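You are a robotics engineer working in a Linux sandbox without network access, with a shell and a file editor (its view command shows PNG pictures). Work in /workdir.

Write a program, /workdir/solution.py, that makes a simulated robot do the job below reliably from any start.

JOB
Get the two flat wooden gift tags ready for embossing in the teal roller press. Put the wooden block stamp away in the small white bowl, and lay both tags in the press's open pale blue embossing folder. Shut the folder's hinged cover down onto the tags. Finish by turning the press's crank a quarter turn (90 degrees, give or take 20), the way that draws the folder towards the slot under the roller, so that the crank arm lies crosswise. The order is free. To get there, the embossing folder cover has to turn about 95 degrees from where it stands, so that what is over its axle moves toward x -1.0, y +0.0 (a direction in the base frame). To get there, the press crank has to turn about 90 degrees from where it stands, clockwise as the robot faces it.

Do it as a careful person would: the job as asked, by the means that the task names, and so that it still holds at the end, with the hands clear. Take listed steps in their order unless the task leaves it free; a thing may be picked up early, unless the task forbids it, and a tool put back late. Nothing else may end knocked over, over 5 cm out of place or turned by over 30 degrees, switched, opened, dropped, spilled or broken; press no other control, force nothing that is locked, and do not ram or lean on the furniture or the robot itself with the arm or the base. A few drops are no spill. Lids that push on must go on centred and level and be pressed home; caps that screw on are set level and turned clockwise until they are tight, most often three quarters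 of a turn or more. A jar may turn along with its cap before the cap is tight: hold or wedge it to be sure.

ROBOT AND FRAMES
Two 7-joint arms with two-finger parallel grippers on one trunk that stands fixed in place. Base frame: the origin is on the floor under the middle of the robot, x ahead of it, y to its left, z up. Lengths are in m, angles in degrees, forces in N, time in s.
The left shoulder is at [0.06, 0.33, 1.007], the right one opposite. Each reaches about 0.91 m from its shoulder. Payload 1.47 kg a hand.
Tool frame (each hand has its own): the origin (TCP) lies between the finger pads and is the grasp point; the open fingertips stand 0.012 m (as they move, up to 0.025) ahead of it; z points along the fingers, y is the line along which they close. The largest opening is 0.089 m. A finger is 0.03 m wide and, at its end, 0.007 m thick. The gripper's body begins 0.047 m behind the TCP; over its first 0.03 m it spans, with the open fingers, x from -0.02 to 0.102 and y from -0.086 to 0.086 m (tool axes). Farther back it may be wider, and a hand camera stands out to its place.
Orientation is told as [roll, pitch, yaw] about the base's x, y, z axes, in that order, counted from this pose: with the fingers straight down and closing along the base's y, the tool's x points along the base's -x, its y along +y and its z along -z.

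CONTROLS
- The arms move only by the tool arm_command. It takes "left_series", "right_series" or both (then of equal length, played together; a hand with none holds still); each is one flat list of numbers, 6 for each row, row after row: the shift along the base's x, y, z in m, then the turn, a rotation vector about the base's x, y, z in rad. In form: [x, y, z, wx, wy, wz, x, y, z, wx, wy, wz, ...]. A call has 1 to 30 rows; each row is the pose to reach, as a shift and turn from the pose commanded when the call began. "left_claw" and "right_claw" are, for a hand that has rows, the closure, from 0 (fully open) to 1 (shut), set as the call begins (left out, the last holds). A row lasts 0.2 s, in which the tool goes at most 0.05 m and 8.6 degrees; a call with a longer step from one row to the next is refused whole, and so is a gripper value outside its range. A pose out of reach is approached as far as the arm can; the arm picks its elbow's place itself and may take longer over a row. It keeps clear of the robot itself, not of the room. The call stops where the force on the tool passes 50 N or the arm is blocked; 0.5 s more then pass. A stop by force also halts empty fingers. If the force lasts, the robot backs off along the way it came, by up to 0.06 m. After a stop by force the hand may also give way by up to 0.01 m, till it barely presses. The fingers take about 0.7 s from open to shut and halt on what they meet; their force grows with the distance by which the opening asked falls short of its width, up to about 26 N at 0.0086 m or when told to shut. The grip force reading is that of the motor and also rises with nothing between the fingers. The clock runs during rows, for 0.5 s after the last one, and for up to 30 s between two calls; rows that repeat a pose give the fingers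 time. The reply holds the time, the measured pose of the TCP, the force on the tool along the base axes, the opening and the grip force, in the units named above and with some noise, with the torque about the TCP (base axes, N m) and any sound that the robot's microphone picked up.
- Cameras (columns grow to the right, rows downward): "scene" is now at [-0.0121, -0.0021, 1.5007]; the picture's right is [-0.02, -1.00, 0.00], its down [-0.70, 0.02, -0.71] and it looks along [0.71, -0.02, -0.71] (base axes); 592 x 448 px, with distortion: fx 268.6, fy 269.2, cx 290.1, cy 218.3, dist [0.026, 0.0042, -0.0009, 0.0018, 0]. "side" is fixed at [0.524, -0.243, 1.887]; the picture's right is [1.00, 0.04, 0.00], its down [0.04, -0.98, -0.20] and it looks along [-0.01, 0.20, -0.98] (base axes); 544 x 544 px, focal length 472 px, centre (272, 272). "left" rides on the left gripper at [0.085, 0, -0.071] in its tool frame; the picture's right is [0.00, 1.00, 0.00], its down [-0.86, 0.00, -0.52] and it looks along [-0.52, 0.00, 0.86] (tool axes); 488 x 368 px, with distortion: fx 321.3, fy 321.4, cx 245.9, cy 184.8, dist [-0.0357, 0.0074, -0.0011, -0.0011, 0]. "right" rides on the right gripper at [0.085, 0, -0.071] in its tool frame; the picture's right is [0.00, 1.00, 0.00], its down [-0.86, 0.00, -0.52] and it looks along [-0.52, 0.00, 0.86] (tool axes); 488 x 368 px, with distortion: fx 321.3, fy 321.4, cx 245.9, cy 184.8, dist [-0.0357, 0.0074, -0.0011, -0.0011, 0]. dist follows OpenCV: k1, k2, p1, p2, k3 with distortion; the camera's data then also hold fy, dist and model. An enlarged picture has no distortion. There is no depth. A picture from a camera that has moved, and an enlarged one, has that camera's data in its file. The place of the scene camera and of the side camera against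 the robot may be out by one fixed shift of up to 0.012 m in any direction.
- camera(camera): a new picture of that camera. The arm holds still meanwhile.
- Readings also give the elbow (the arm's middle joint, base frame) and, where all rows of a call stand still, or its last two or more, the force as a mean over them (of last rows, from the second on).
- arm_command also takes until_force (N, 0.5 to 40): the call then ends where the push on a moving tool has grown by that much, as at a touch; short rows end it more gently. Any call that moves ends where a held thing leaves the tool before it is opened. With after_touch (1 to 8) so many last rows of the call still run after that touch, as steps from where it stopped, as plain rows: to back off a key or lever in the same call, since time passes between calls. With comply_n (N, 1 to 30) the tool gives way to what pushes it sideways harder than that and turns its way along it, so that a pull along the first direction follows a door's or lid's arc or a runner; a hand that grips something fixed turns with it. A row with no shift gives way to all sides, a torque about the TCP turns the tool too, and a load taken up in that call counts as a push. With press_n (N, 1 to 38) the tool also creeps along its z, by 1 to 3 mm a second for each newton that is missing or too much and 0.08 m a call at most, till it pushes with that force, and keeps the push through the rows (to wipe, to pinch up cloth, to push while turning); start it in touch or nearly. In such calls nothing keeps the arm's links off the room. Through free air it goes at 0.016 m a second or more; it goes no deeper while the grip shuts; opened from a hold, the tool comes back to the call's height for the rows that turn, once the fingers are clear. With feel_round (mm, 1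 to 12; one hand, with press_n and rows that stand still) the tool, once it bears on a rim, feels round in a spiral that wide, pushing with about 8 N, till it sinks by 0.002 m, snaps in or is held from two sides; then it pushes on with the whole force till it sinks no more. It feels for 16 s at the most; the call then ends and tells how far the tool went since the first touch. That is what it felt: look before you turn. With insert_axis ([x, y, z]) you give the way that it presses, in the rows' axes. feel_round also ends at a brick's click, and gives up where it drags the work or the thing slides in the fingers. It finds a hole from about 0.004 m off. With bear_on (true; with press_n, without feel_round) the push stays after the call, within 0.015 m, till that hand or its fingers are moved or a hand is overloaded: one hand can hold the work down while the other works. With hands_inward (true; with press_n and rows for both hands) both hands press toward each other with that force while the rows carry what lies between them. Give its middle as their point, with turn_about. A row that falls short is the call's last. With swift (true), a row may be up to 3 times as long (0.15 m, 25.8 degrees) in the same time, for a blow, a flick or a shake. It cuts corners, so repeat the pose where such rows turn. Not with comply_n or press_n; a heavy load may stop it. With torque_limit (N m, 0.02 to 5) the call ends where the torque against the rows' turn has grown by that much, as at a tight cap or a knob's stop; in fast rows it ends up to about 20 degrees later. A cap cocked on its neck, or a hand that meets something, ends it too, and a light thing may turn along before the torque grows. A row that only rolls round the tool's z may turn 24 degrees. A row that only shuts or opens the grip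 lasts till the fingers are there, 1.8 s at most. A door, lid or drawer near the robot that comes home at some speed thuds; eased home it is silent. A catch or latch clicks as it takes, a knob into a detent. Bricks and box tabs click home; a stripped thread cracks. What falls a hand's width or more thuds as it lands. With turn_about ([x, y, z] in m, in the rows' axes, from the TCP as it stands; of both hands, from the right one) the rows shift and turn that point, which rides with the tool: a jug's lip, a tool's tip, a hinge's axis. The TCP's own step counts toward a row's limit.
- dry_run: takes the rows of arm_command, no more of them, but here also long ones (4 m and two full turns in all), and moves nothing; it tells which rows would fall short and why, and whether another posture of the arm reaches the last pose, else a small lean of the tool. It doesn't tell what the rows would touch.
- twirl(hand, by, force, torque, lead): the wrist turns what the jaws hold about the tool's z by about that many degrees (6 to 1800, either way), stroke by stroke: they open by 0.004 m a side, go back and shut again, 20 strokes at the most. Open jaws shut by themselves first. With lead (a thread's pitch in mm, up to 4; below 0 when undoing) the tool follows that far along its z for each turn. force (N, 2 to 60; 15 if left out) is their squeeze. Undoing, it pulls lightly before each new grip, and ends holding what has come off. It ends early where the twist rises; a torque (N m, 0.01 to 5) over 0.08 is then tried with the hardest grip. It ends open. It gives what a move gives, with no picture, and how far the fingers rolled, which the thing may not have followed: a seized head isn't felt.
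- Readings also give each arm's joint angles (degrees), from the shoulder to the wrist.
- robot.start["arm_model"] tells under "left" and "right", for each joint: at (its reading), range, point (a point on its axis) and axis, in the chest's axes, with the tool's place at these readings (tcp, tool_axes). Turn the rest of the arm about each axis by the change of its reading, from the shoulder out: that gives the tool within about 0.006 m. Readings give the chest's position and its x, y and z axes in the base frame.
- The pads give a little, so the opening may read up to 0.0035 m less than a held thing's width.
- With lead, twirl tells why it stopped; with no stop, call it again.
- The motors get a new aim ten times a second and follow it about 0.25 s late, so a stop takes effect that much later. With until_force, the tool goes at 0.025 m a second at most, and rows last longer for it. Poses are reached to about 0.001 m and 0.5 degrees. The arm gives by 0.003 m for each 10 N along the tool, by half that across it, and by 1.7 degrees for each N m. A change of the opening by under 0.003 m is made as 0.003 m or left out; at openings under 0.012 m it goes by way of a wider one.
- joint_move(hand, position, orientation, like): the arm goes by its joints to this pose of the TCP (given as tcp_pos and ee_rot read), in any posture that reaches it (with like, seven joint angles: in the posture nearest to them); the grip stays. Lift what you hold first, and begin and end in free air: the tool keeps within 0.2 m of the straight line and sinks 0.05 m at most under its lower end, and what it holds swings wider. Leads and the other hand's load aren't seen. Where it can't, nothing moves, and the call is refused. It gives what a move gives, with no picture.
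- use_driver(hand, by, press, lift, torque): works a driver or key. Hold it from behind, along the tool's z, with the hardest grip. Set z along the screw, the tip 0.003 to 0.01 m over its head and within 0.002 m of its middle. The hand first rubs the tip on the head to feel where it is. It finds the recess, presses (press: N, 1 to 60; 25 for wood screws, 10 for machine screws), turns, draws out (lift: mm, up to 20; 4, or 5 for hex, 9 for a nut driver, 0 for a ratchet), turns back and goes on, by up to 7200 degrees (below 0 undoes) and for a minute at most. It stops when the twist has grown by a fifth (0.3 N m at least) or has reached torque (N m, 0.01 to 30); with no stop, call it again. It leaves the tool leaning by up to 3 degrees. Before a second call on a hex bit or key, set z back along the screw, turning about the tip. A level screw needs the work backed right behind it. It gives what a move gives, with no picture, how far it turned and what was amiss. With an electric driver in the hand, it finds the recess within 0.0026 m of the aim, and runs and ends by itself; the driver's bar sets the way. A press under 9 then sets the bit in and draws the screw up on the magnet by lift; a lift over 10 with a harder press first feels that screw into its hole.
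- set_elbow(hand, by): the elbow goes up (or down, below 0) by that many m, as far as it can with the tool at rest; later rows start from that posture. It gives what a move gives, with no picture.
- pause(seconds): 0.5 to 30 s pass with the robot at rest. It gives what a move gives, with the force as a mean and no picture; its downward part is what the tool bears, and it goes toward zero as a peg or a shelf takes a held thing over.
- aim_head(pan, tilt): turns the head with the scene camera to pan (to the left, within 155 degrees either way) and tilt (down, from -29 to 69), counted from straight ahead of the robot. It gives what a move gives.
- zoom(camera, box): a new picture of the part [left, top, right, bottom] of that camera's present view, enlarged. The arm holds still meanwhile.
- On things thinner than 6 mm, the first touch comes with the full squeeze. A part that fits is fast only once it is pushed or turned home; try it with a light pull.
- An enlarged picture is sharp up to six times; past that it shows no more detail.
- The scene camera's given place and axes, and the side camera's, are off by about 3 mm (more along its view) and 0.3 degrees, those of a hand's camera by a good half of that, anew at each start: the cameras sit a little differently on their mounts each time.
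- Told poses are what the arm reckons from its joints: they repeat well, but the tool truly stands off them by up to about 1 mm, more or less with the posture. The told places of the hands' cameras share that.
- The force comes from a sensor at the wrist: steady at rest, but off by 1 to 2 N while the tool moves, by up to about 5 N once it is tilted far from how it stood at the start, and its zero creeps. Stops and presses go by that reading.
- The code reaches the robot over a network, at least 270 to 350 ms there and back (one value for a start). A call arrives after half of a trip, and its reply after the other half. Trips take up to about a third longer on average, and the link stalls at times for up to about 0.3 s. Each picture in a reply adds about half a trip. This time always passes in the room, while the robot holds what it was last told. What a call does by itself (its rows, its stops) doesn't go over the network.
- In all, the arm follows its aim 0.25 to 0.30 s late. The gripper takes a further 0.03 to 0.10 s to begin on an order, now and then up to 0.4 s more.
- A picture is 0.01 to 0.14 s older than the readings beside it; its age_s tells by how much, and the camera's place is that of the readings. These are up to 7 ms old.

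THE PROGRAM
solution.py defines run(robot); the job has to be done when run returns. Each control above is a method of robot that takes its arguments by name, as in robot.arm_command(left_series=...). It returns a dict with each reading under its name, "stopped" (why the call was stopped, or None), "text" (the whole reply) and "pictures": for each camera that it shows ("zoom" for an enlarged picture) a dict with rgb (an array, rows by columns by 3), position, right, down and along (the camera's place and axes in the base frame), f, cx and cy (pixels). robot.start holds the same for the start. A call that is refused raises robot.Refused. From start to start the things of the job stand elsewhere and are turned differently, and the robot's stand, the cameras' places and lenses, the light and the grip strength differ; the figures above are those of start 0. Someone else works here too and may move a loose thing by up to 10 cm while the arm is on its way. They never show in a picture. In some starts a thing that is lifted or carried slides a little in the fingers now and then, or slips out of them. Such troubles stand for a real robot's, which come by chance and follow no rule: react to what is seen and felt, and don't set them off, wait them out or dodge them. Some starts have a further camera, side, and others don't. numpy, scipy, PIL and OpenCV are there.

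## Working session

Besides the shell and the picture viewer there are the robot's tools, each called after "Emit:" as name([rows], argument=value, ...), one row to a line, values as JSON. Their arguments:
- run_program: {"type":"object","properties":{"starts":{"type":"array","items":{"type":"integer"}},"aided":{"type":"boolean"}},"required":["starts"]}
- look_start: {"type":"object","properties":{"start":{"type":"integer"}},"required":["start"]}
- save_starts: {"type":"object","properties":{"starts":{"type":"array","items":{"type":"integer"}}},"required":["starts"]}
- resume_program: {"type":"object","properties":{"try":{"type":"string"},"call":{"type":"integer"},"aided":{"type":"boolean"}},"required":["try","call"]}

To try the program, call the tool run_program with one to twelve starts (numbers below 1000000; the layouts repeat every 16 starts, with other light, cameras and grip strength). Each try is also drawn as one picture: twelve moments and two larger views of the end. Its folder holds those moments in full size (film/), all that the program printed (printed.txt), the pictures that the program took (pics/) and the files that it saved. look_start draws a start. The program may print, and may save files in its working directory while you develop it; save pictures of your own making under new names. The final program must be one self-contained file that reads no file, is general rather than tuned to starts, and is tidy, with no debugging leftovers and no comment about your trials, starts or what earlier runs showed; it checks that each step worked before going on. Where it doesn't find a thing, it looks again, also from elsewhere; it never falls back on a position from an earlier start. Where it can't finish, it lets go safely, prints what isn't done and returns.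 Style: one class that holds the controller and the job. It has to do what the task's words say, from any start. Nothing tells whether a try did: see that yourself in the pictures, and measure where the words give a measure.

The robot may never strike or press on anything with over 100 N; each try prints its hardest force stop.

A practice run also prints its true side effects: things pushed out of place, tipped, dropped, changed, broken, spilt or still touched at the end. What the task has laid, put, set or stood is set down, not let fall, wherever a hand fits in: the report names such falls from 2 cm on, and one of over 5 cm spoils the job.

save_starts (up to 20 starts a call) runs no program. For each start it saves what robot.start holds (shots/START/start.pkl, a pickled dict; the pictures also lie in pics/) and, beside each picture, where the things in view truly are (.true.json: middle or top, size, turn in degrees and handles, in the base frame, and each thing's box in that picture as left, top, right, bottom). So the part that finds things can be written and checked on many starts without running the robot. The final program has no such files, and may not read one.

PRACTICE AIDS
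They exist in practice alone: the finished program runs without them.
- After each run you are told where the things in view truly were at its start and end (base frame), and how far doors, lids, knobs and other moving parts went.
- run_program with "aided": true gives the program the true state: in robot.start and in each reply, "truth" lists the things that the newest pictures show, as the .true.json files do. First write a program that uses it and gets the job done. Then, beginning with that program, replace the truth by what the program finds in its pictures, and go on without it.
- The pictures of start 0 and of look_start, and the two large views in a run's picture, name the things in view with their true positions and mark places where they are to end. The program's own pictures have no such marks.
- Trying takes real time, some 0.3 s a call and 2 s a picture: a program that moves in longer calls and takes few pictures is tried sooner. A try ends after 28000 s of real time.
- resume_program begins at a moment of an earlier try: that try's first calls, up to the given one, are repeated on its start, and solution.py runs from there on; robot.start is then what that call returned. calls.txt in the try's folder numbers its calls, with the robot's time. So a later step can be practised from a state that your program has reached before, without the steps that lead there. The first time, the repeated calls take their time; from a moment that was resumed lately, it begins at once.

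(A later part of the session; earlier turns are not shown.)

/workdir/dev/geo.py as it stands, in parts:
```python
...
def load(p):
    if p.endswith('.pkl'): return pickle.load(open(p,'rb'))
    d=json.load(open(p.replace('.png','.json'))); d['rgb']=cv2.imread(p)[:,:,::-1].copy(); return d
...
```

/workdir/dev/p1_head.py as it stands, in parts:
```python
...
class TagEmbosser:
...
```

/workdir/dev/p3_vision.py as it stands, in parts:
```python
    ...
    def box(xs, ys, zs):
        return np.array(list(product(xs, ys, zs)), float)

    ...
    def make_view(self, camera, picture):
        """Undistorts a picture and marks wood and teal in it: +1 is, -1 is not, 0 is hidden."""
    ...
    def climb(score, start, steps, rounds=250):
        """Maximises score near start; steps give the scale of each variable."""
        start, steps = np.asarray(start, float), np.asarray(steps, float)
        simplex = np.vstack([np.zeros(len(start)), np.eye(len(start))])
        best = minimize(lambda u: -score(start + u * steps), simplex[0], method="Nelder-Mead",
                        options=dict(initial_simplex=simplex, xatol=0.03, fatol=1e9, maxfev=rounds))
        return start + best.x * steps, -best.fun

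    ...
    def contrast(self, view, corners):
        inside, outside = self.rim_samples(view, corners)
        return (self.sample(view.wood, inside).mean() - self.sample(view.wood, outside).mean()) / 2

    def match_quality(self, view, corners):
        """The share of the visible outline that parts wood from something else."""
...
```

```bash
cd /workdir; cat dev/p3_vision.py; cat dev/hooks.py; cat dev/tv2.py
```

```text
    # ---------------------------------------------------------------- geometry

    @staticmethod
    def turn(roll=0.0, pitch=0.0, yaw=0.0):
        return Rotation.from_euler("xyz", [roll, pitch, yaw], degrees=True).as_matrix()

    def axes(self, pose):
        """The tool's axes at a pose, as columns."""
        return self.turn(*pose[3:]) @ self.DOWN

    @staticmethod
    def box(xs, ys, zs):
        return np.array(list(product(xs, ys, zs)), float)

    def from_press(self, points, press=None):
        press = self.press if press is None else press
        return np.asarray(points, float) @ self.turn(yaw=press[3]).T + press[:3]

    def to_press(self, points):
        return (np.asarray(points, float) - self.press[:3]) @ self.turn(yaw=self.press[3])

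    def body(self, kind, size):
        """Corners of a tag or of the stamp about its middle."""
        half = np.asarray(size) / 2
        if kind == "tag":
            return np.array([[x, y, z] for x, y in self.TAG_OUTLINE for z in (-half[2], half[2])])
        return self.box(*zip(-half, half))

    def corners(self, thing):
        return self.body(thing.kind, thing.size) @ self.turn(*thing.rot).T + thing.at

    # ---------------------------------------------------------------- pictures

    def make_view(self, camera, picture):
        """Undistorts a picture and marks wood and teal in it: +1 is, -1 is not, 0 is hidden."""
        lens = np.array([[picture["f"], 0, picture["cx"]],
                         [0, picture.get("fy", picture["f"]), picture["cy"]], [0, 0, 1.0]])
        rgb = cv2.undistort(np.ascontiguousarray(picture["rgb"]), lens,
                            np.array(picture.get("dist", np.zeros(5)), float))
        soft = cv2.GaussianBlur(rgb.astype(np.float32), (0, 0), 0.8)
        logs, light = np.log(soft + 8), soft.mean(2)
        bright = np.percentile(light, 90)
        if camera not in self.colour_cast:
            chroma = logs - logs[..., 1:2]
            white = (light > 0.7 * bright) & (light < 250) & (np.abs(chroma).max(2) < 0.2)
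            self.colour_cast[camera] = np.median(chroma[white], 0) if white.any() else np.zeros(3)
        red, green, blue = np.moveaxis(logs - self.colour_cast[camera], 2, 0)
        black = (light < 0.3 * bright) & (red - blue < 0.25) & (green - red < 0.2)
        seen = 1.0 - cv2.dilate(black.astype(np.uint8), np.ones((3, 3), np.uint8))
        wood = np.minimum((red - blue - 0.21) / 0.12, (0.75 - red + blue) / 0.08)
        rotation = np.array([picture["right"], picture["down"], picture["along"]], float)
        return SimpleNamespace(
            eye=np.array(picture["position"], float), matrix=lens @ rotation, f=lens[0, 0],
            seen=seen.astype(np.float32), shade=green.astype(np.float32),
            wood=(np.clip(wood, -1, 1) * seen).astype(np.float32),
            teal=(np.clip((green - red - 0.28) / 0.07, -1, 1) * seen).astype(np.float32))

    @staticmethod
    def project(view, points):
        rays = (np.asarray(points, float) - view.eye) @ view.matrix.T
        return rays[..., :2] / np.maximum(rays[..., 2:], 0.005)

    @staticmethod
    def unproject(view, pixel, height):
        ray = np.linalg.solve(view.matrix, [pixel[0], pixel[1], 1.0])
        return view.eye + ray * (height - view.eye[2]) / min(ray[2], -0.05)

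    @staticmethod
    def sample(image, pixels):
        return map_coordinates(image, [pixels[..., 1], pixels[..., 0]], order=1, cval=0.0)

    def plan_view(self, view, images, height, cell):
        """Redraws images as seen from above on a level plane; also gives each cell's place."""
        rows, columns = view.seen.shape
        frame = np.array([self.unproject(view, pixel, height)[:2]
                          for pixel in product((0, columns), (0, rows))])
        low = np.maximum(frame.min(0), view.eye[:2] - 0.5)
        high = np.maximum(np.minimum(frame.max(0), view.eye[:2] + 0.5), low + 0.15)
        places = np.stack(np.meshgrid(np.arange(low[0], high[0], cell),
                                      np.arange(low[1], high[1], cell), [height]), -1)[:, :, 0]
        pixels = self.project(view, places).astype(np.float32)
        return places, [cv2.remap(image, pixels, None, cv2.INTER_LINEAR) for image in images]

    @staticmethod
    def peaks(score, floor, spacing, count):
        score, found = score.copy(), []
        while len(found) < count and score.max() > floor:
            row, column = np.unravel_index(score.argmax(), score.shape)
            found.append((row, column))
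            cv2.circle(score, (int(column), int(row)), int(spacing), float(floor), -1)
        return found

    @staticmethod
    def climb(score, start, steps, rounds=250):
        """Maximises score near start; steps give the scale of each variable."""
        start, steps = np.asarray(start, float), np.asarray(steps, float)
        simplex = np.vstack([np.zeros(len(start)), np.eye(len(start))])
        best = minimize(lambda u: -score(start + u * steps), simplex[0], method="Nelder-Mead",
                        options=dict(initial_simplex=simplex, xatol=0.03, fatol=1e9, maxfev=rounds))
        return start + best.x * steps, -best.fun

    # ---------------------------------------------------------------- seeing the press

    def press_parts(self, cover, crank):
        """Convex parts from back to front as (is teal, corners), in the press's frame."""
        feed = np.array([0, self.FEED_PER_DEGREE * crank, 0])
        ring = [(np.cos(a), np.sin(a)) for a in np.linspace(0, 2 * np.pi, 10, endpoint=False)]
        profile = [(0.046, 0.006), (0.035, 0.102), (0.029, 0.111), (0.024, 0.1155)]

        def plate(side):
            return np.array([[side * x, hand * y, z] for x in (0.079, 0.093)
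                             for hand in (-1, 1) for y, z in profile])

        def rod(xs, height, radius):
            points = np.array([[x, radius * c, height + radius * s] for x in xs for c, s in ring])
            return points @ self.turn(roll=crank).T + [0, 0, self.CRANK_AXIS[2]]

        def leaf(spans, half_width, half_depth):
            points = self.box([-s for s in spans], (-half_width, half_width),
                              (-half_depth, half_depth))
            return points @ self.turn(pitch=cover).T + self.HINGE + feed

        arm = (-0.116, -0.108)
        return [(True, plate(1)),
                (False, self.box((-0.079, 0.079), (-0.205, 0.205), (0, 0.04))),
                (False, leaf((0, self.COVER_LENGTH), 0.083, 0.001)),
                (True, leaf((0.127, 0.133), 0.018, 0.0015)),
                (False, rod((-0.079, 0.079), 0, 0.02)),
                (True, self.box((-0.079, 0.079), (-0.019, 0.019), (0.101, 0.111))),
                (True, plate(-1)),
                (False, rod((-0.108, -0.095), 0, 0.015)),
                (False, np.vstack([rod(arm, 0, 0.012), rod(arm, self.CRANK_RADIUS, 0.009)])),
                (True, rod((-0.165, -0.12), self.CRANK_RADIUS, 0.0105))]

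    def teal_match(self, view, parts, press):
        """Teal pixels less other pixels under the drawn model, and the drawn area."""
        drawn = np.zeros(view.teal.shape, np.uint8)
        rotation = self.turn(yaw=press[3])
        for teal, points in parts:
            pixels = np.clip(self.project(view, points @ rotation.T + press[:3]), -2000, 2000)
            cv2.fillConvexPoly(drawn, cv2.convexHull(np.round(pixels * 16).astype(np.int32)),
                               255 * teal, cv2.LINE_AA, 4)
        x, y, w, h = cv2.boundingRect(drawn)
        drawn = drawn[y:y + h, x:x + w]
        return float((view.teal[y:y + h, x:x + w] * drawn).sum()) / 255, float(drawn.sum()) / 255

    def fit_press(self, views, guess, free_height=False):
        """Refines the press's [x, y, z, yaw]; also gives the share of the model that matches."""
        parts = self.press_parts(self.cover, self.crank)
        free = [0, 1, 2, 3] if free_height else [0, 1, 3]
        press = np.array(guess, float)

        def match(values):
            press[free] = values
            return sum(self.teal_match(view, parts, press)[0] for view in views)

        for step in (0.008, 0.002):
            press[free], best = self.climb(match, press[free], np.array([1, 1, 1, 400])[free] * step)
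        return press, best / (1 + sum(self.teal_match(view, parts, press)[1] for view in views))

    def spot_press(self, view, height):
        """Looks for the press anywhere in a view."""
        _, _, stats, middles = cv2.connectedComponentsWithStats((view.teal > 0).astype(np.uint8))
        parts = self.press_parts(self.cover, self.crank)
        for blob in 1 + np.argsort(-stats[1:, cv2.CC_STAT_AREA])[:2]:
            x, y, _ = self.unproject(view, middles[blob], height + 0.09)
            guesses = [np.array([x + dx, y + dy, height, yaw]) for dx, dy, yaw in
                       product((-0.02, 0.01, 0.04, 0.07), (-0.02, 0, 0.02), range(-40, 41, 10))]
            guess = max(guesses, key=lambda g: self.teal_match(view, parts, g)[0])
            press, quality = self.fit_press([view], guess)
            if quality > 0.55:
                return press
        return None

    def read_angle(self, view, part):
        """The cover's or the crank's angle that fits the view best, or None if it is hidden."""
        angles = np.arange(0, 100, 1.0) if part == "cover" else np.arange(-20, 200, 1.0)
        states = [(a, self.crank) if part == "cover" else (self.cover, a) for a in angles]
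        scores = np.array([self.teal_match(view, self.press_parts(*state), self.press)[0]
                           for state in states])
        return angles[scores.argmax()] if scores.max() - np.median(scores) > 40 else None

    # ---------------------------------------------------------------- seeing loose things

    def rim_samples(self, view, corners):
        """Pixels just inside and just outside the outline of a convex body."""
        hull = cv2.convexHull(self.project(view, corners).astype(np.float32))[:, 0].astype(float)
        sides = np.roll(hull, -1, 0) - hull
        lengths = np.linalg.norm(sides, axis=1) + 1e-9
        ends = np.cumsum(lengths)
        along = (np.arange(72) + 0.5) / 72 * ends[-1]
        side = np.searchsorted(ends, along)
        way = sides[side] / lengths[side, None]
        points = hull[side] + way * (along - ends[side] + lengths[side])[:, None]
        scale = view.f / np.linalg.norm(corners.mean(0) - view.eye)
        offsets = (np.array([0.0004, 0.0015, 0.0035]) * scale + 0.5)[:, None, None]
        outward = way[:, ::-1] * [1, -1]
        return points - offsets * outward, points + offsets * outward

    def contrast(self, view, corners):
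        inside, outside = self.rim_samples(view, corners)
        return (self.sample(view.wood, inside).mean() - self.sample(view.wood, outside).mean()) / 2

    def match_quality(self, view, corners):
        """The share of the visible outline that parts wood from something else."""
        inside, outside = (pixels[1] for pixels in self.rim_samples(view, corners))
        visible = self.sample(view.seen, inside) * self.sample(view.seen, outside) > 0.5
        middle = inside.mean(0)
        filled = self.sample(view.wood, np.array([middle + (inside - middle) * share
                                                  for share in (0.2, 0.5, 0.8)]))
        if visible.mean() < 0.45 or (filled < -0.5).mean() > 0.15 or (filled > 0).mean() < 0.4:
            return 0.0
        edge = (self.sample(view.wood, inside) > 0) & (self.sample(view.wood, outside) < 0)
        return float(edge[visible].mean())

    def fit_resting(self, view, kind, size, place, yaw):
        """Fits a thing that lies level, its middle at the height of place."""
        body = self.body(kind, size)

        def corners(v):
            return body @ self.turn(yaw=v[2]).T + [v[0], v[1], place[2]]

        values = [place[0], place[1], yaw]
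        for step in (0.003, 0.001):
            values, score = self.climb(lambda v: self.contrast(view, corners(v)), values,
                                       [step, step, 1500 * step], 90)
        return SimpleNamespace(kind=kind, size=np.array(size), at=np.r_[values[:2], place[2]],
                               rot=np.array([0, 0, values[2]]), score=score,
                               quality=self.match_quality(view, corners(values)))

    def wood_patches(self, view, outline, height, count):
        """Places and headings at which a flat outline covers wood and is ringed by none."""
        cell, radius = 0.003, 22
        places, (wood,) = self.plan_view(view, [view.wood], height, cell)
        yaws, scores = np.arange(0, 180, 10), []
        for yaw in yaws:
            shape = np.zeros((2 * radius + 1,) * 2, np.uint8)
            points = outline @ self.turn(yaw=yaw)[:2, :2].T / cell + radius
            cv2.fillConvexPoly(shape, cv2.convexHull(np.round(points * 16).astype(np.int32)),
                               1, shift=4)
            ring = cv2.dilate(shape, np.ones((5, 5), np.uint8)) - shape
            kernel = (0.6 * shape / shape.sum() - 0.4 * ring / ring.sum()).astype(np.float32)
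            scores.append(cv2.filter2D(wood, -1, kernel, borderType=cv2.BORDER_CONSTANT))
        scores = np.array(scores)
        return [(places[row, column], yaws[scores[:, row, column].argmax()])
                for row, column in self.peaks(scores.max(0), 0.4, 8, count)]

    def support(self, place):
        """Height of the press's bed or of the table at a place."""
        x, y, _ = self.to_press(place)
        on_press = abs(x) < 0.079 and abs(y) < 0.205
        return self.press[2] + (self.FOLDER[2] if on_press else 0.0)

    def see_tags(self, view):
        found = []
        for level in (self.press[2], self.press[2] + self.FOLDER[2]):
            for place, yaw in self.wood_patches(view, self.TAG_OUTLINE, level + self.TAG[2], 5):
                if abs(self.support(place) - level) < 0.01:
                    place = np.r_[place[:2], level + self.TAG[2] / 2]
                    found += [self.fit_resting(view, "tag", self.TAG, place, heading)
                              for heading in (yaw, yaw + 180)]
        tags = []
        for tag in sorted(found, key=lambda t: -t.score):
            if tag.quality > 0.6 and all(np.linalg.norm(tag.at - t.at) > 0.03 for t in tags):
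                tags.append(tag)
        return tags[:2]

    def see_stamp(self, view):
        found = []
        outline = self.box((-0.028, 0.028), (-0.019, 0.019), [0])[:, :2]
        for level in (self.press[2], self.press[2] + self.FOLDER[2]):
            for place, _ in self.wood_patches(view, outline, level + 0.014, 6):
                if abs(self.support(place) - level) > 0.01:
                    continue
                floor = level + (self.BOWL_FLOOR if self.in_bowl(place) else 0.0)
                for size in self.STAMP_LIES:
                    body = self.body("stamp", size)
                    at = self.unproject(view, self.project(view, place), floor + size[2] / 2)
                    yaw = max(range(0, 180, 15),
                              key=lambda a: self.contrast(view, body @ self.turn(yaw=a).T + at))
                    found.append(self.fit_resting(view, "stamp", size, at, yaw))
        return max((s for s in found if s.quality > 0.7), key=lambda s: s.score, default=None)

    def see_bowl(self, view):
        """Finds the bowl's rim as a ring of edges that all face one middle."""
        cell, radius = 0.001, 54
        places, (shade, seen, wood, teal) = self.plan_view(
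            view, [view.shade, view.seen, view.wood, view.teal],
            self.press[2] + self.BOWL_HEIGHT, cell)
        plain = cv2.erode(((seen > 0.99) & (wood < 0) & (teal < 0)).astype(np.uint8),
                          np.ones((7, 7), np.uint8)).astype(np.float32)
        down, across = np.gradient(cv2.GaussianBlur(shade, (0, 0), 1.0))
        slope = across + 1j * down
        facing = plain * slope ** 2 / (np.abs(slope) ** 2 + 0.008 ** 2)
        y, x = np.mgrid[-radius:radius + 1, -radius:radius + 1]
        ring = np.exp(-0.5 * ((np.hypot(x, y) * cell - self.BOWL_RADIUS + 0.001) / 0.0015) ** 2)
        ring /= ring.sum()
        bearing = 2 * np.arctan2(y, x)

        def gather(image, kernel):
            return cv2.filter2D(image.astype(np.float32), -1, kernel.astype(np.float32),
                                borderType=cv2.BORDER_CONSTANT)

        score = ((gather(facing.real, ring * np.cos(bearing))
                  + gather(facing.imag, ring * np.sin(bearing)))
                 / np.maximum(gather(plain, ring), 0.6))
        found = self.peaks(score, 0.3, 1, 1)
        return places[found[0]].copy() if found else None

    def in_bowl(self, place):
        return self.bowl is not None and np.linalg.norm(place[:2] - self.bowl[:2]) < 0.03



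# ======== dev hooks ========
import pickle as _pk
class Dev(TagEmbosser):
    n=0
    def call(self,control,**a):
        rep=super().call(control,**a)
        if control=='arm_command':
            h='left' if 'left_series' in a else 'right'
            extra=[l for l in rep['text'].split('\n') if ':' not in l[:45] or 'sound' in l or 'hear' in l]
            extra=[l[:150] for l in extra if 'allow a turn' not in l and 'changed by as much' not in l]
            print('  %.1f %s n%d'%(rep['clock'],h[0],len(a[h+'_series'])//6),rep[h+'_tcp_pos'],rep[h+'_ee_rot'],'F',rep[h+'_ft_force'],'op',rep[h+'_opening'],'J',[int(j) for j in rep[h+'_joint angles']],'STOP' if rep['stopped'] else '',*extra)
        if control=='camera':
            self.n+=1; c=a['camera']
            st={k:getattr(self,k) for k in ('press','bowl','stamp','tags','held','cover','crank','colour_cast')}
            _pk.dump(dict(rep['pictures'][c],camera=c,truth=rep.get('truth'),st=st,pose=self.pose(c) if c!='scene' else None,opening=rep.get(c+'_opening')),open('v%02d.pkl'%self.n,'wb'))
            print('  pic',self.n,c)
        return rep
import sys,time,pickle,json,glob
src=open('dev/p1_head.py').read()+open('dev/p3_vision.py').read().replace("found = self.peaks(score, 0.3, 1, 1)","found = self.peaks(score, 0.3, 1, 1); self.bs=[round(float(score[p]),2) for p in self.peaks(score,0,30,2)]")
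exec(src)
np.set_printoptions(precision=1,suppress=True,linewidth=200)
for s in (1,2,3,4,8,9,11,12):
    T=[t for f in glob.glob(f'shots/{s}/pics/*.true.json') for t in json.load(open(f))['things']]
    g=lambda n:[t for t in T if t['name']==n]
    D=[pickle.load(open(f'runs/006_start{s}/v0{i}.pkl','rb')) for i in range(1,7)]
    P=D[0]['st']['press']
    e=TagEmbosser(); e.colour_cast=D[0]['st']['colour_cast']; e.cover=95; e.crank=0; e.bowl=None
    V=[e.make_view(d['camera'],d) for d in D]
    k=np.array([1000,1000,1000,1]); G=P+[.004,-.004,.003,1]
    p2,q=e.fit_press(V[:2],G,True); p3,q3=e.fit_press(V[2:3],P+[.004,-.004,0,1]); p4,q4=e.fit_press(V[4:5],P+[.004,-.004,0,1]); e.press=P
    out='%2d press %s q%.2f park %s %.2f right %s %.2f'%(s,(p2-P)*k,q,(p3-P)*k,q3,(p4-P)*k,q4)
    for v in V[3:]:
        out+='\n     '
        for t in e.see_tags(v):
            b=min(g('plywood gift tag'),key=lambda u:np.linalg.norm(u['centre']-t.at))
            out+=' |T %s %.0f q%.2f'%((t.at-b['centre'])[:2]*1000,(t.rot[2]-b['yaw']+180)%360-180,t.quality)
        st=e.see_stamp(v)
        out+=' |S '+('None' if st is None else '%s %.0f q%.2f'%((st.at-g('wood block stamp')[0]['centre'])*1000,st.rot[2],st.quality))
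        b=e.see_bowl(v); out+=' |B %s %s'%(None if b is None else (b-g('bead dish')[0]['centre'])[:2]*1000,e.bs)
    print(out)
```

```bash
cd /workdir; cat > dev/maps.py <<'EOF'
import sys,pickle,numpy as np,cv2
src=open('dev/p1_head.py').read()+open('dev/p3_vision.py').read()
exec(src)
rows=[]
for f in sys.argv[1:]:
    d=pickle.load(open(f,'rb'))
    e=TagEmbosser(); e.colour_cast=dict(d['st']['colour_cast'])
    v=e.make_view(d['camera'],d)
    m=np.stack([np.clip(v.wood,0,1),np.clip(v.teal,0,1),1-v.seen],-1)*255
    rows.append(np.vstack([d['rgb'],m.astype(np.uint8)]))
n=4
while len(rows)%n: rows.append(rows[0]*0)
im=np.vstack([np.hstack(rows[i:i+n]) for i in range(0,len(rows),n)])
cv2.imwrite('pics/v.png',im[...,::-1])
EOF
python3 dev/maps.py runs/006_start{1,2,3,4,8,9,11,12}/v05.pkl; cat dev/mont.py; python3 -c "
import json
print(json.load(open('shots/0/pics/000_scene.true.json')))" 2>/dev/null | head -c 2500; ls shots/0/pics
```

```text
import sys,cv2,numpy as np,pickle
def mont(files,out='pics/v.png',cols=4,w=488,h=368):
    ims=[]
    for f in files:
        im=pickle.load(open(f,'rb'))['rgb'][:,:,::-1].copy() if f.endswith('pkl') else cv2.imread(f)
        im=cv2.resize(im,(w,h),interpolation=cv2.INTER_AREA if im.shape[1]>w else cv2.INTER_CUBIC); cv2.putText(im,'/'.join(f.split('/')[1:2]+f.split('/')[-1:])[-32:-4],(3,14),0,0.45,(0,0,255),1); ims.append(im)
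    while len(ims)%cols: ims.append(np.zeros_like(ims[0]))
    cv2.imwrite(out,np.vstack([np.hstack(ims[i:i+cols]) for i in range(0,len(ims),cols)]))
if __name__=='__main__':
    a=sys.argv[1:]; cols=int(a[0]); w=int(a[1]); mont(a[2:],cols=cols,w=w,h=w*368//488)
{'time_s': 0.0, 'things': [{'name': 'wood block stamp', 'centre': [0.598, 0.035, 0.819], 'size': [0.054, 0.032, 0.027], 'yaw': -90.0, 'tilt': 0, 'foot_top_z': [0.806, 0.833], 'box': [268, 230, 284, 243]}, {'name': 'bead dish', 'centre': [0.635, -0.44, 0.776], 'size': [0.096, 0.094, 0.033], 'yaw': 100.0, 'tilt': 0, 'foot_top_z': [0.76, 0.793], 'box': [395, 222, 423, 245]}, {'name': 'plywood gift tag', 'centre': [0.474, -0.276, 0.761], 'size': [0.09, 0.056, 0.003], 'yaw': 121.0, 'tilt': 0, 'foot_top_z': [0.76, 0.763], 'box': [359, 264, 388, 287]}, {'name': 'embossing folder', 'top': [0.608, 0.035, 0.806], 'size': [0.166, 0.124], 'yaw': -90.0}, {'name': 'plywood gift tag', 'centre': [0.597, -0.171, 0.761], 'size': [0.09, 0.056, 0.003], 'yaw': 161.0, 'tilt': 0, 'foot_top_z': [0.76, 0.763], 'box': [325, 236, 344, 258]}, {'name': 'embossing folder cover', 'centre': [0.68, 0.035, 0.876], 'handles': [[0.686, 0.035, 0.938]], 'moves': 'turns', 'axis': [0.0, 1.0, 0.0], 'pivot': [0.674, 0.15, 0.808], 'now': 95.0, 'shut_open': [0.0, 99.0], 'box': [250, 192, 300, 223]}, {'name': 'press crank', 'centre': [0.484, 0.15, 0.863], 'handles': [[0.465, 0.15, 0.881]], 'moves': 'turns', 'axis': [1.0, 0.0, 0.0], 'pivot': [0.51, 0.15, 0.831], 'now': 0.0, 'shut_open': [0.0, 360.0], 'box': [229, 247, 243, 267]}, {'name': 'press roller', 'centre': [0.61, 0.15, 0.831], 'moves': 'turns', 'axis': [1.0, 0.0, 0.0], 'pivot': [0.61, 0.15, 0.831], 'now': 0.0, 'shut_open': [0.0, 360.0], 'box': [244, 214, 250, 242]}, {'name': 'embossing press', 'centre':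 [0.61, 0.15, 0.819], 'size': [0.41, 0.194, 0.118], 'yaw': -90.0, 'tilt': 0, 'foot_top_z': [0.76, 0.878], 'box': [179, 203, 303, 268]}, {'name': 'press bed', 'centre': [0.61, 0.035, 0.8], 'moves': 'slides', 'axis': [0.0, 1.0, 0.0], 'now': 0.0, 'shut_open': [0.0, 0.23], 'box': [251, 222, 301, 255]}]}
000_left.json
000_left.png
000_left.true.json
000_right.json
000_right.png
000_right.true.json
000_scene.json
000_scene.png
000_scene.true.json
000_side.json
000_side.png
000_side.true.json
```

View /workdir/pics/v.png

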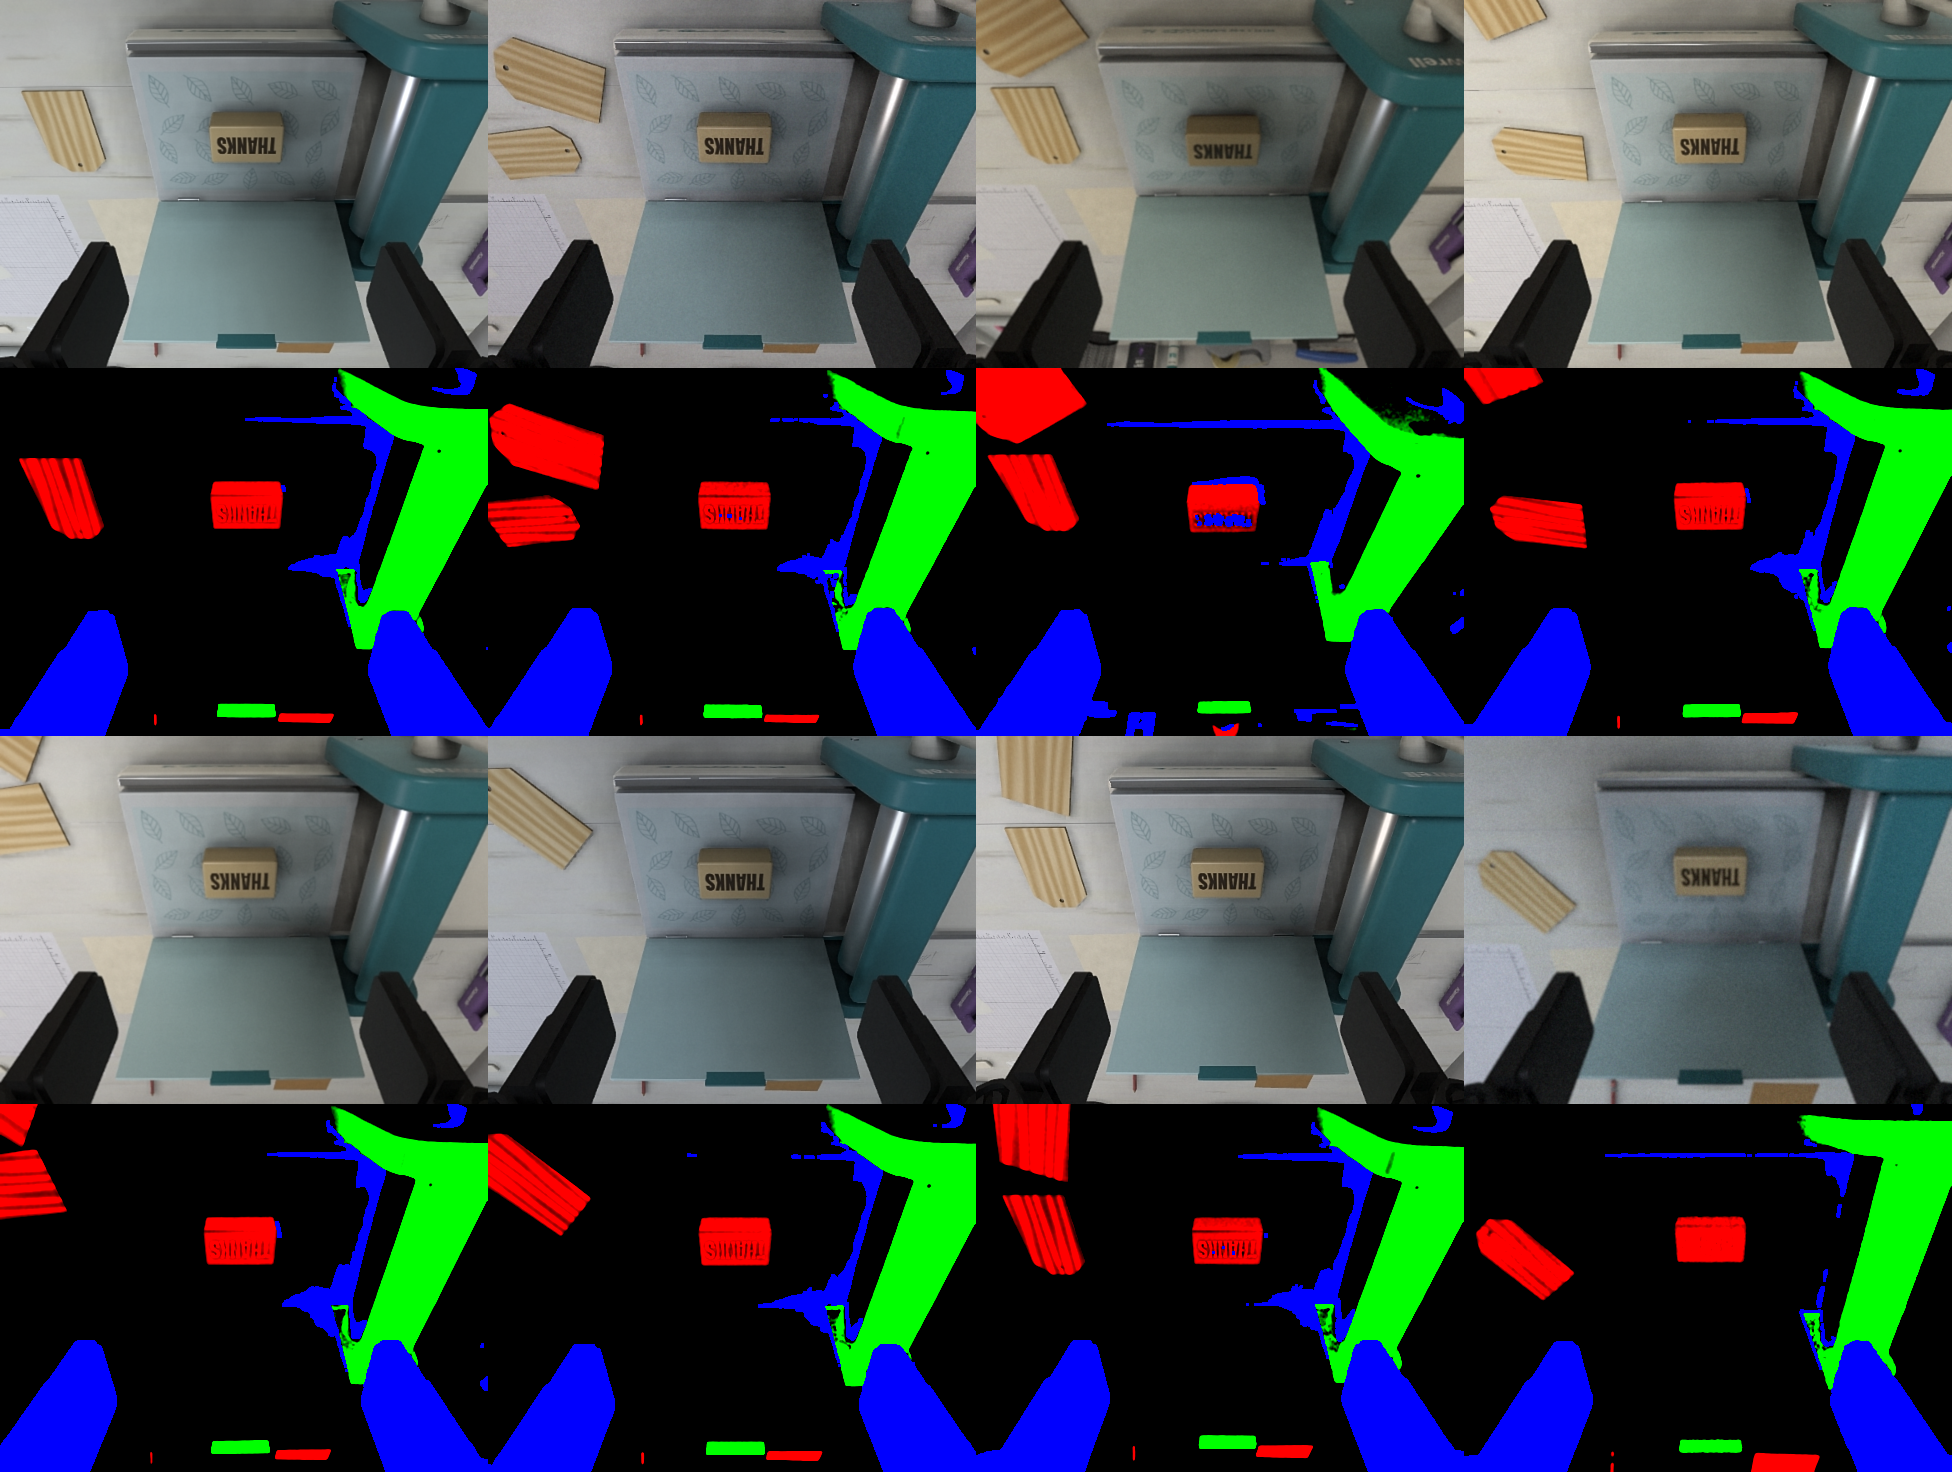

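```bash
cd /workdir; cat > dev/t_stamp.py <<'EOF'
import sys,time,pickle,json,glob
exec(open('dev/p1_head.py').read()+open('dev/p3_vision.py').read())
np.set_printoptions(precision=1,suppress=True,linewidth=200)
for s in (1,2,3,4,8,9,11,12):
    T=[t for f in glob.glob(f'shots/{s}/pics/*.true.json') for t in json.load(open(f))['things']]
    c=np.array([t for t in T if t['name']=='wood block stamp'][0]['centre'])
    D=[pickle.load(open(f'runs/006_start{s}/v0{i}.pkl','rb')) for i in range(1,7)]
    e=TagEmbosser(); e.colour_cast=D[0]['st']['colour_cast']
    V=[e.make_view(d['camera'],d) for d in D]
    for v in (V[4],V[2],V[0]):
        def cor(p): return e.box((-p[0],p[0]),(-p[1],p[1]),(p[2],.833))+[c[0]+p[3],c[1]+p[4],0]
        p,sc=e.climb(lambda p:e.contrast(v,cor(np.r_[.016,p])),[.027,.812,0,0],[.002]*4,400)
        print(s,p*1000,'%.2f %.2f'%(sc,e.match_quality(v,cor(np.r_[.016,p]))),end=' | ')
    print()
EOF
python3 dev/t_stamp.py; ls runs/003_start0/ runs/003_start0/pics | head -80
```

```text
1 [ 26.  814.7  -1.1  -0.1] 0.89 1.00 | 1 [ 24.4 814.1   1.2  -1.6] 0.63 1.00 | 1 [ 25.8 818.2  -0.3  -1.5] 0.77 1.00 | 
2 [ 26.  814.8  -1.7  -2.3] 0.87 1.00 | 2 [ 23.2 816.4   0.9   1.1] 0.56 0.76 | 2 [ 25.6 818.4   1.4   0.3] 0.72 0.97 | 
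3 [ 25.8 814.4  -2.5   0.4] 0.69 1.00 | 3 [ 23.9 814.8  -3.5   2.9] 0.61 0.92 | 3 [ 25.2 816.4  -4.5   2.1] 0.77 1.00 | 
4 [ 25.9 815.8  -2.   -0.2] 0.87 1.00 | 4 [ 23.8 815.5  -1.6   3.4] 0.61 0.94 | 4 [ 25.6 818.2  -1.8   1.8] 0.76 0.95 | 
8 [ 25.9 815.   -3.6  -2.7] 0.86 0.99 | 8 [ 23.9 815.5  -2.8   3.2] 0.61 0.88 | 8 [ 25.3 816.5  -3.1   1.5] 0.77 1.00 | 
9 [ 26.2 814.1  -2.7   1.1] 0.88 1.00 | 9 [ 29.6 817.5  -4.3   5.3] 0.53 0.70 | 9 [ 25.8 818.6  -3.2  -0.3] 0.74 0.94 | 
11 [ 25.5 816.   -1.3   0.9] 0.84 0.99 | 11 [ 23.6 816.    1.3  -0.4] 0.56 0.85 | 11 [ 25.2 818.7  -0.   -2.3] 0.70 0.94 | 
12 [ 25.6 820.5  -1.9  -0.9] 0.86 1.00 | 12 [ 23.4 817.4  -4.9   6.1] 0.56 0.72 | 12 [ 25.5 820.6  -3.    3.9] 0.75 0.96 | 
runs/003_start0/:
calls.txt
cz.pkl
film
film.png
pics
printed.txt
s0.pkl
s1.pkl
s1z.pkl
s2.pkl
s2z.pkl
s3.pkl
s4.pkl
s5.pkl
solution.py
t0a.pkl
t0b.pkl
t0c.pkl
t0d.pkl
t0e.pkl
t0f.pkl
t0z.pkl
t1a.pkl
t1b.pkl
t1c.pkl
t1d.pkl
t1e.pkl
t1f.pkl
t1z.pkl

runs/003_start0/pics:
000_left.json
000_left.png
000_right.json
000_right.png
000_scene.json
000_scene.png
000_side.json
000_side.png
004_right.json
004_right.png
006_right.json
006_right.png
007_zoom.json
007_zoom.png
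011_right.json
011_right.png
012_zoom.json
012_zoom.png
016_right.json
016_right.png
018_right.json
018_right.png
023_right.json
023_right.png
026_right.json
026_right.png
028_right.json
028_right.png
033_right.json
033_right.png
037_right.json
037_right.png
041_right.json
041_right.png
043_zoom.json
043_zoom.png
047_right.json
047_right.png
049_right.json
049_right.png
052_right.json
052_right.png
057_right.json
057_right.png
061_right.json
061_right.png
065_right.json
065_right.png
```

```bash
cd /workdir; python3 dev/mont.py 4 488 runs/003_start0/{s0,s1,s1z,s2,s2z,s3,s4,s5,t0a,t0b,t0c,t0z,t0d,t0e,t0f,t1f}.pkl
```

```text
(no output)
```

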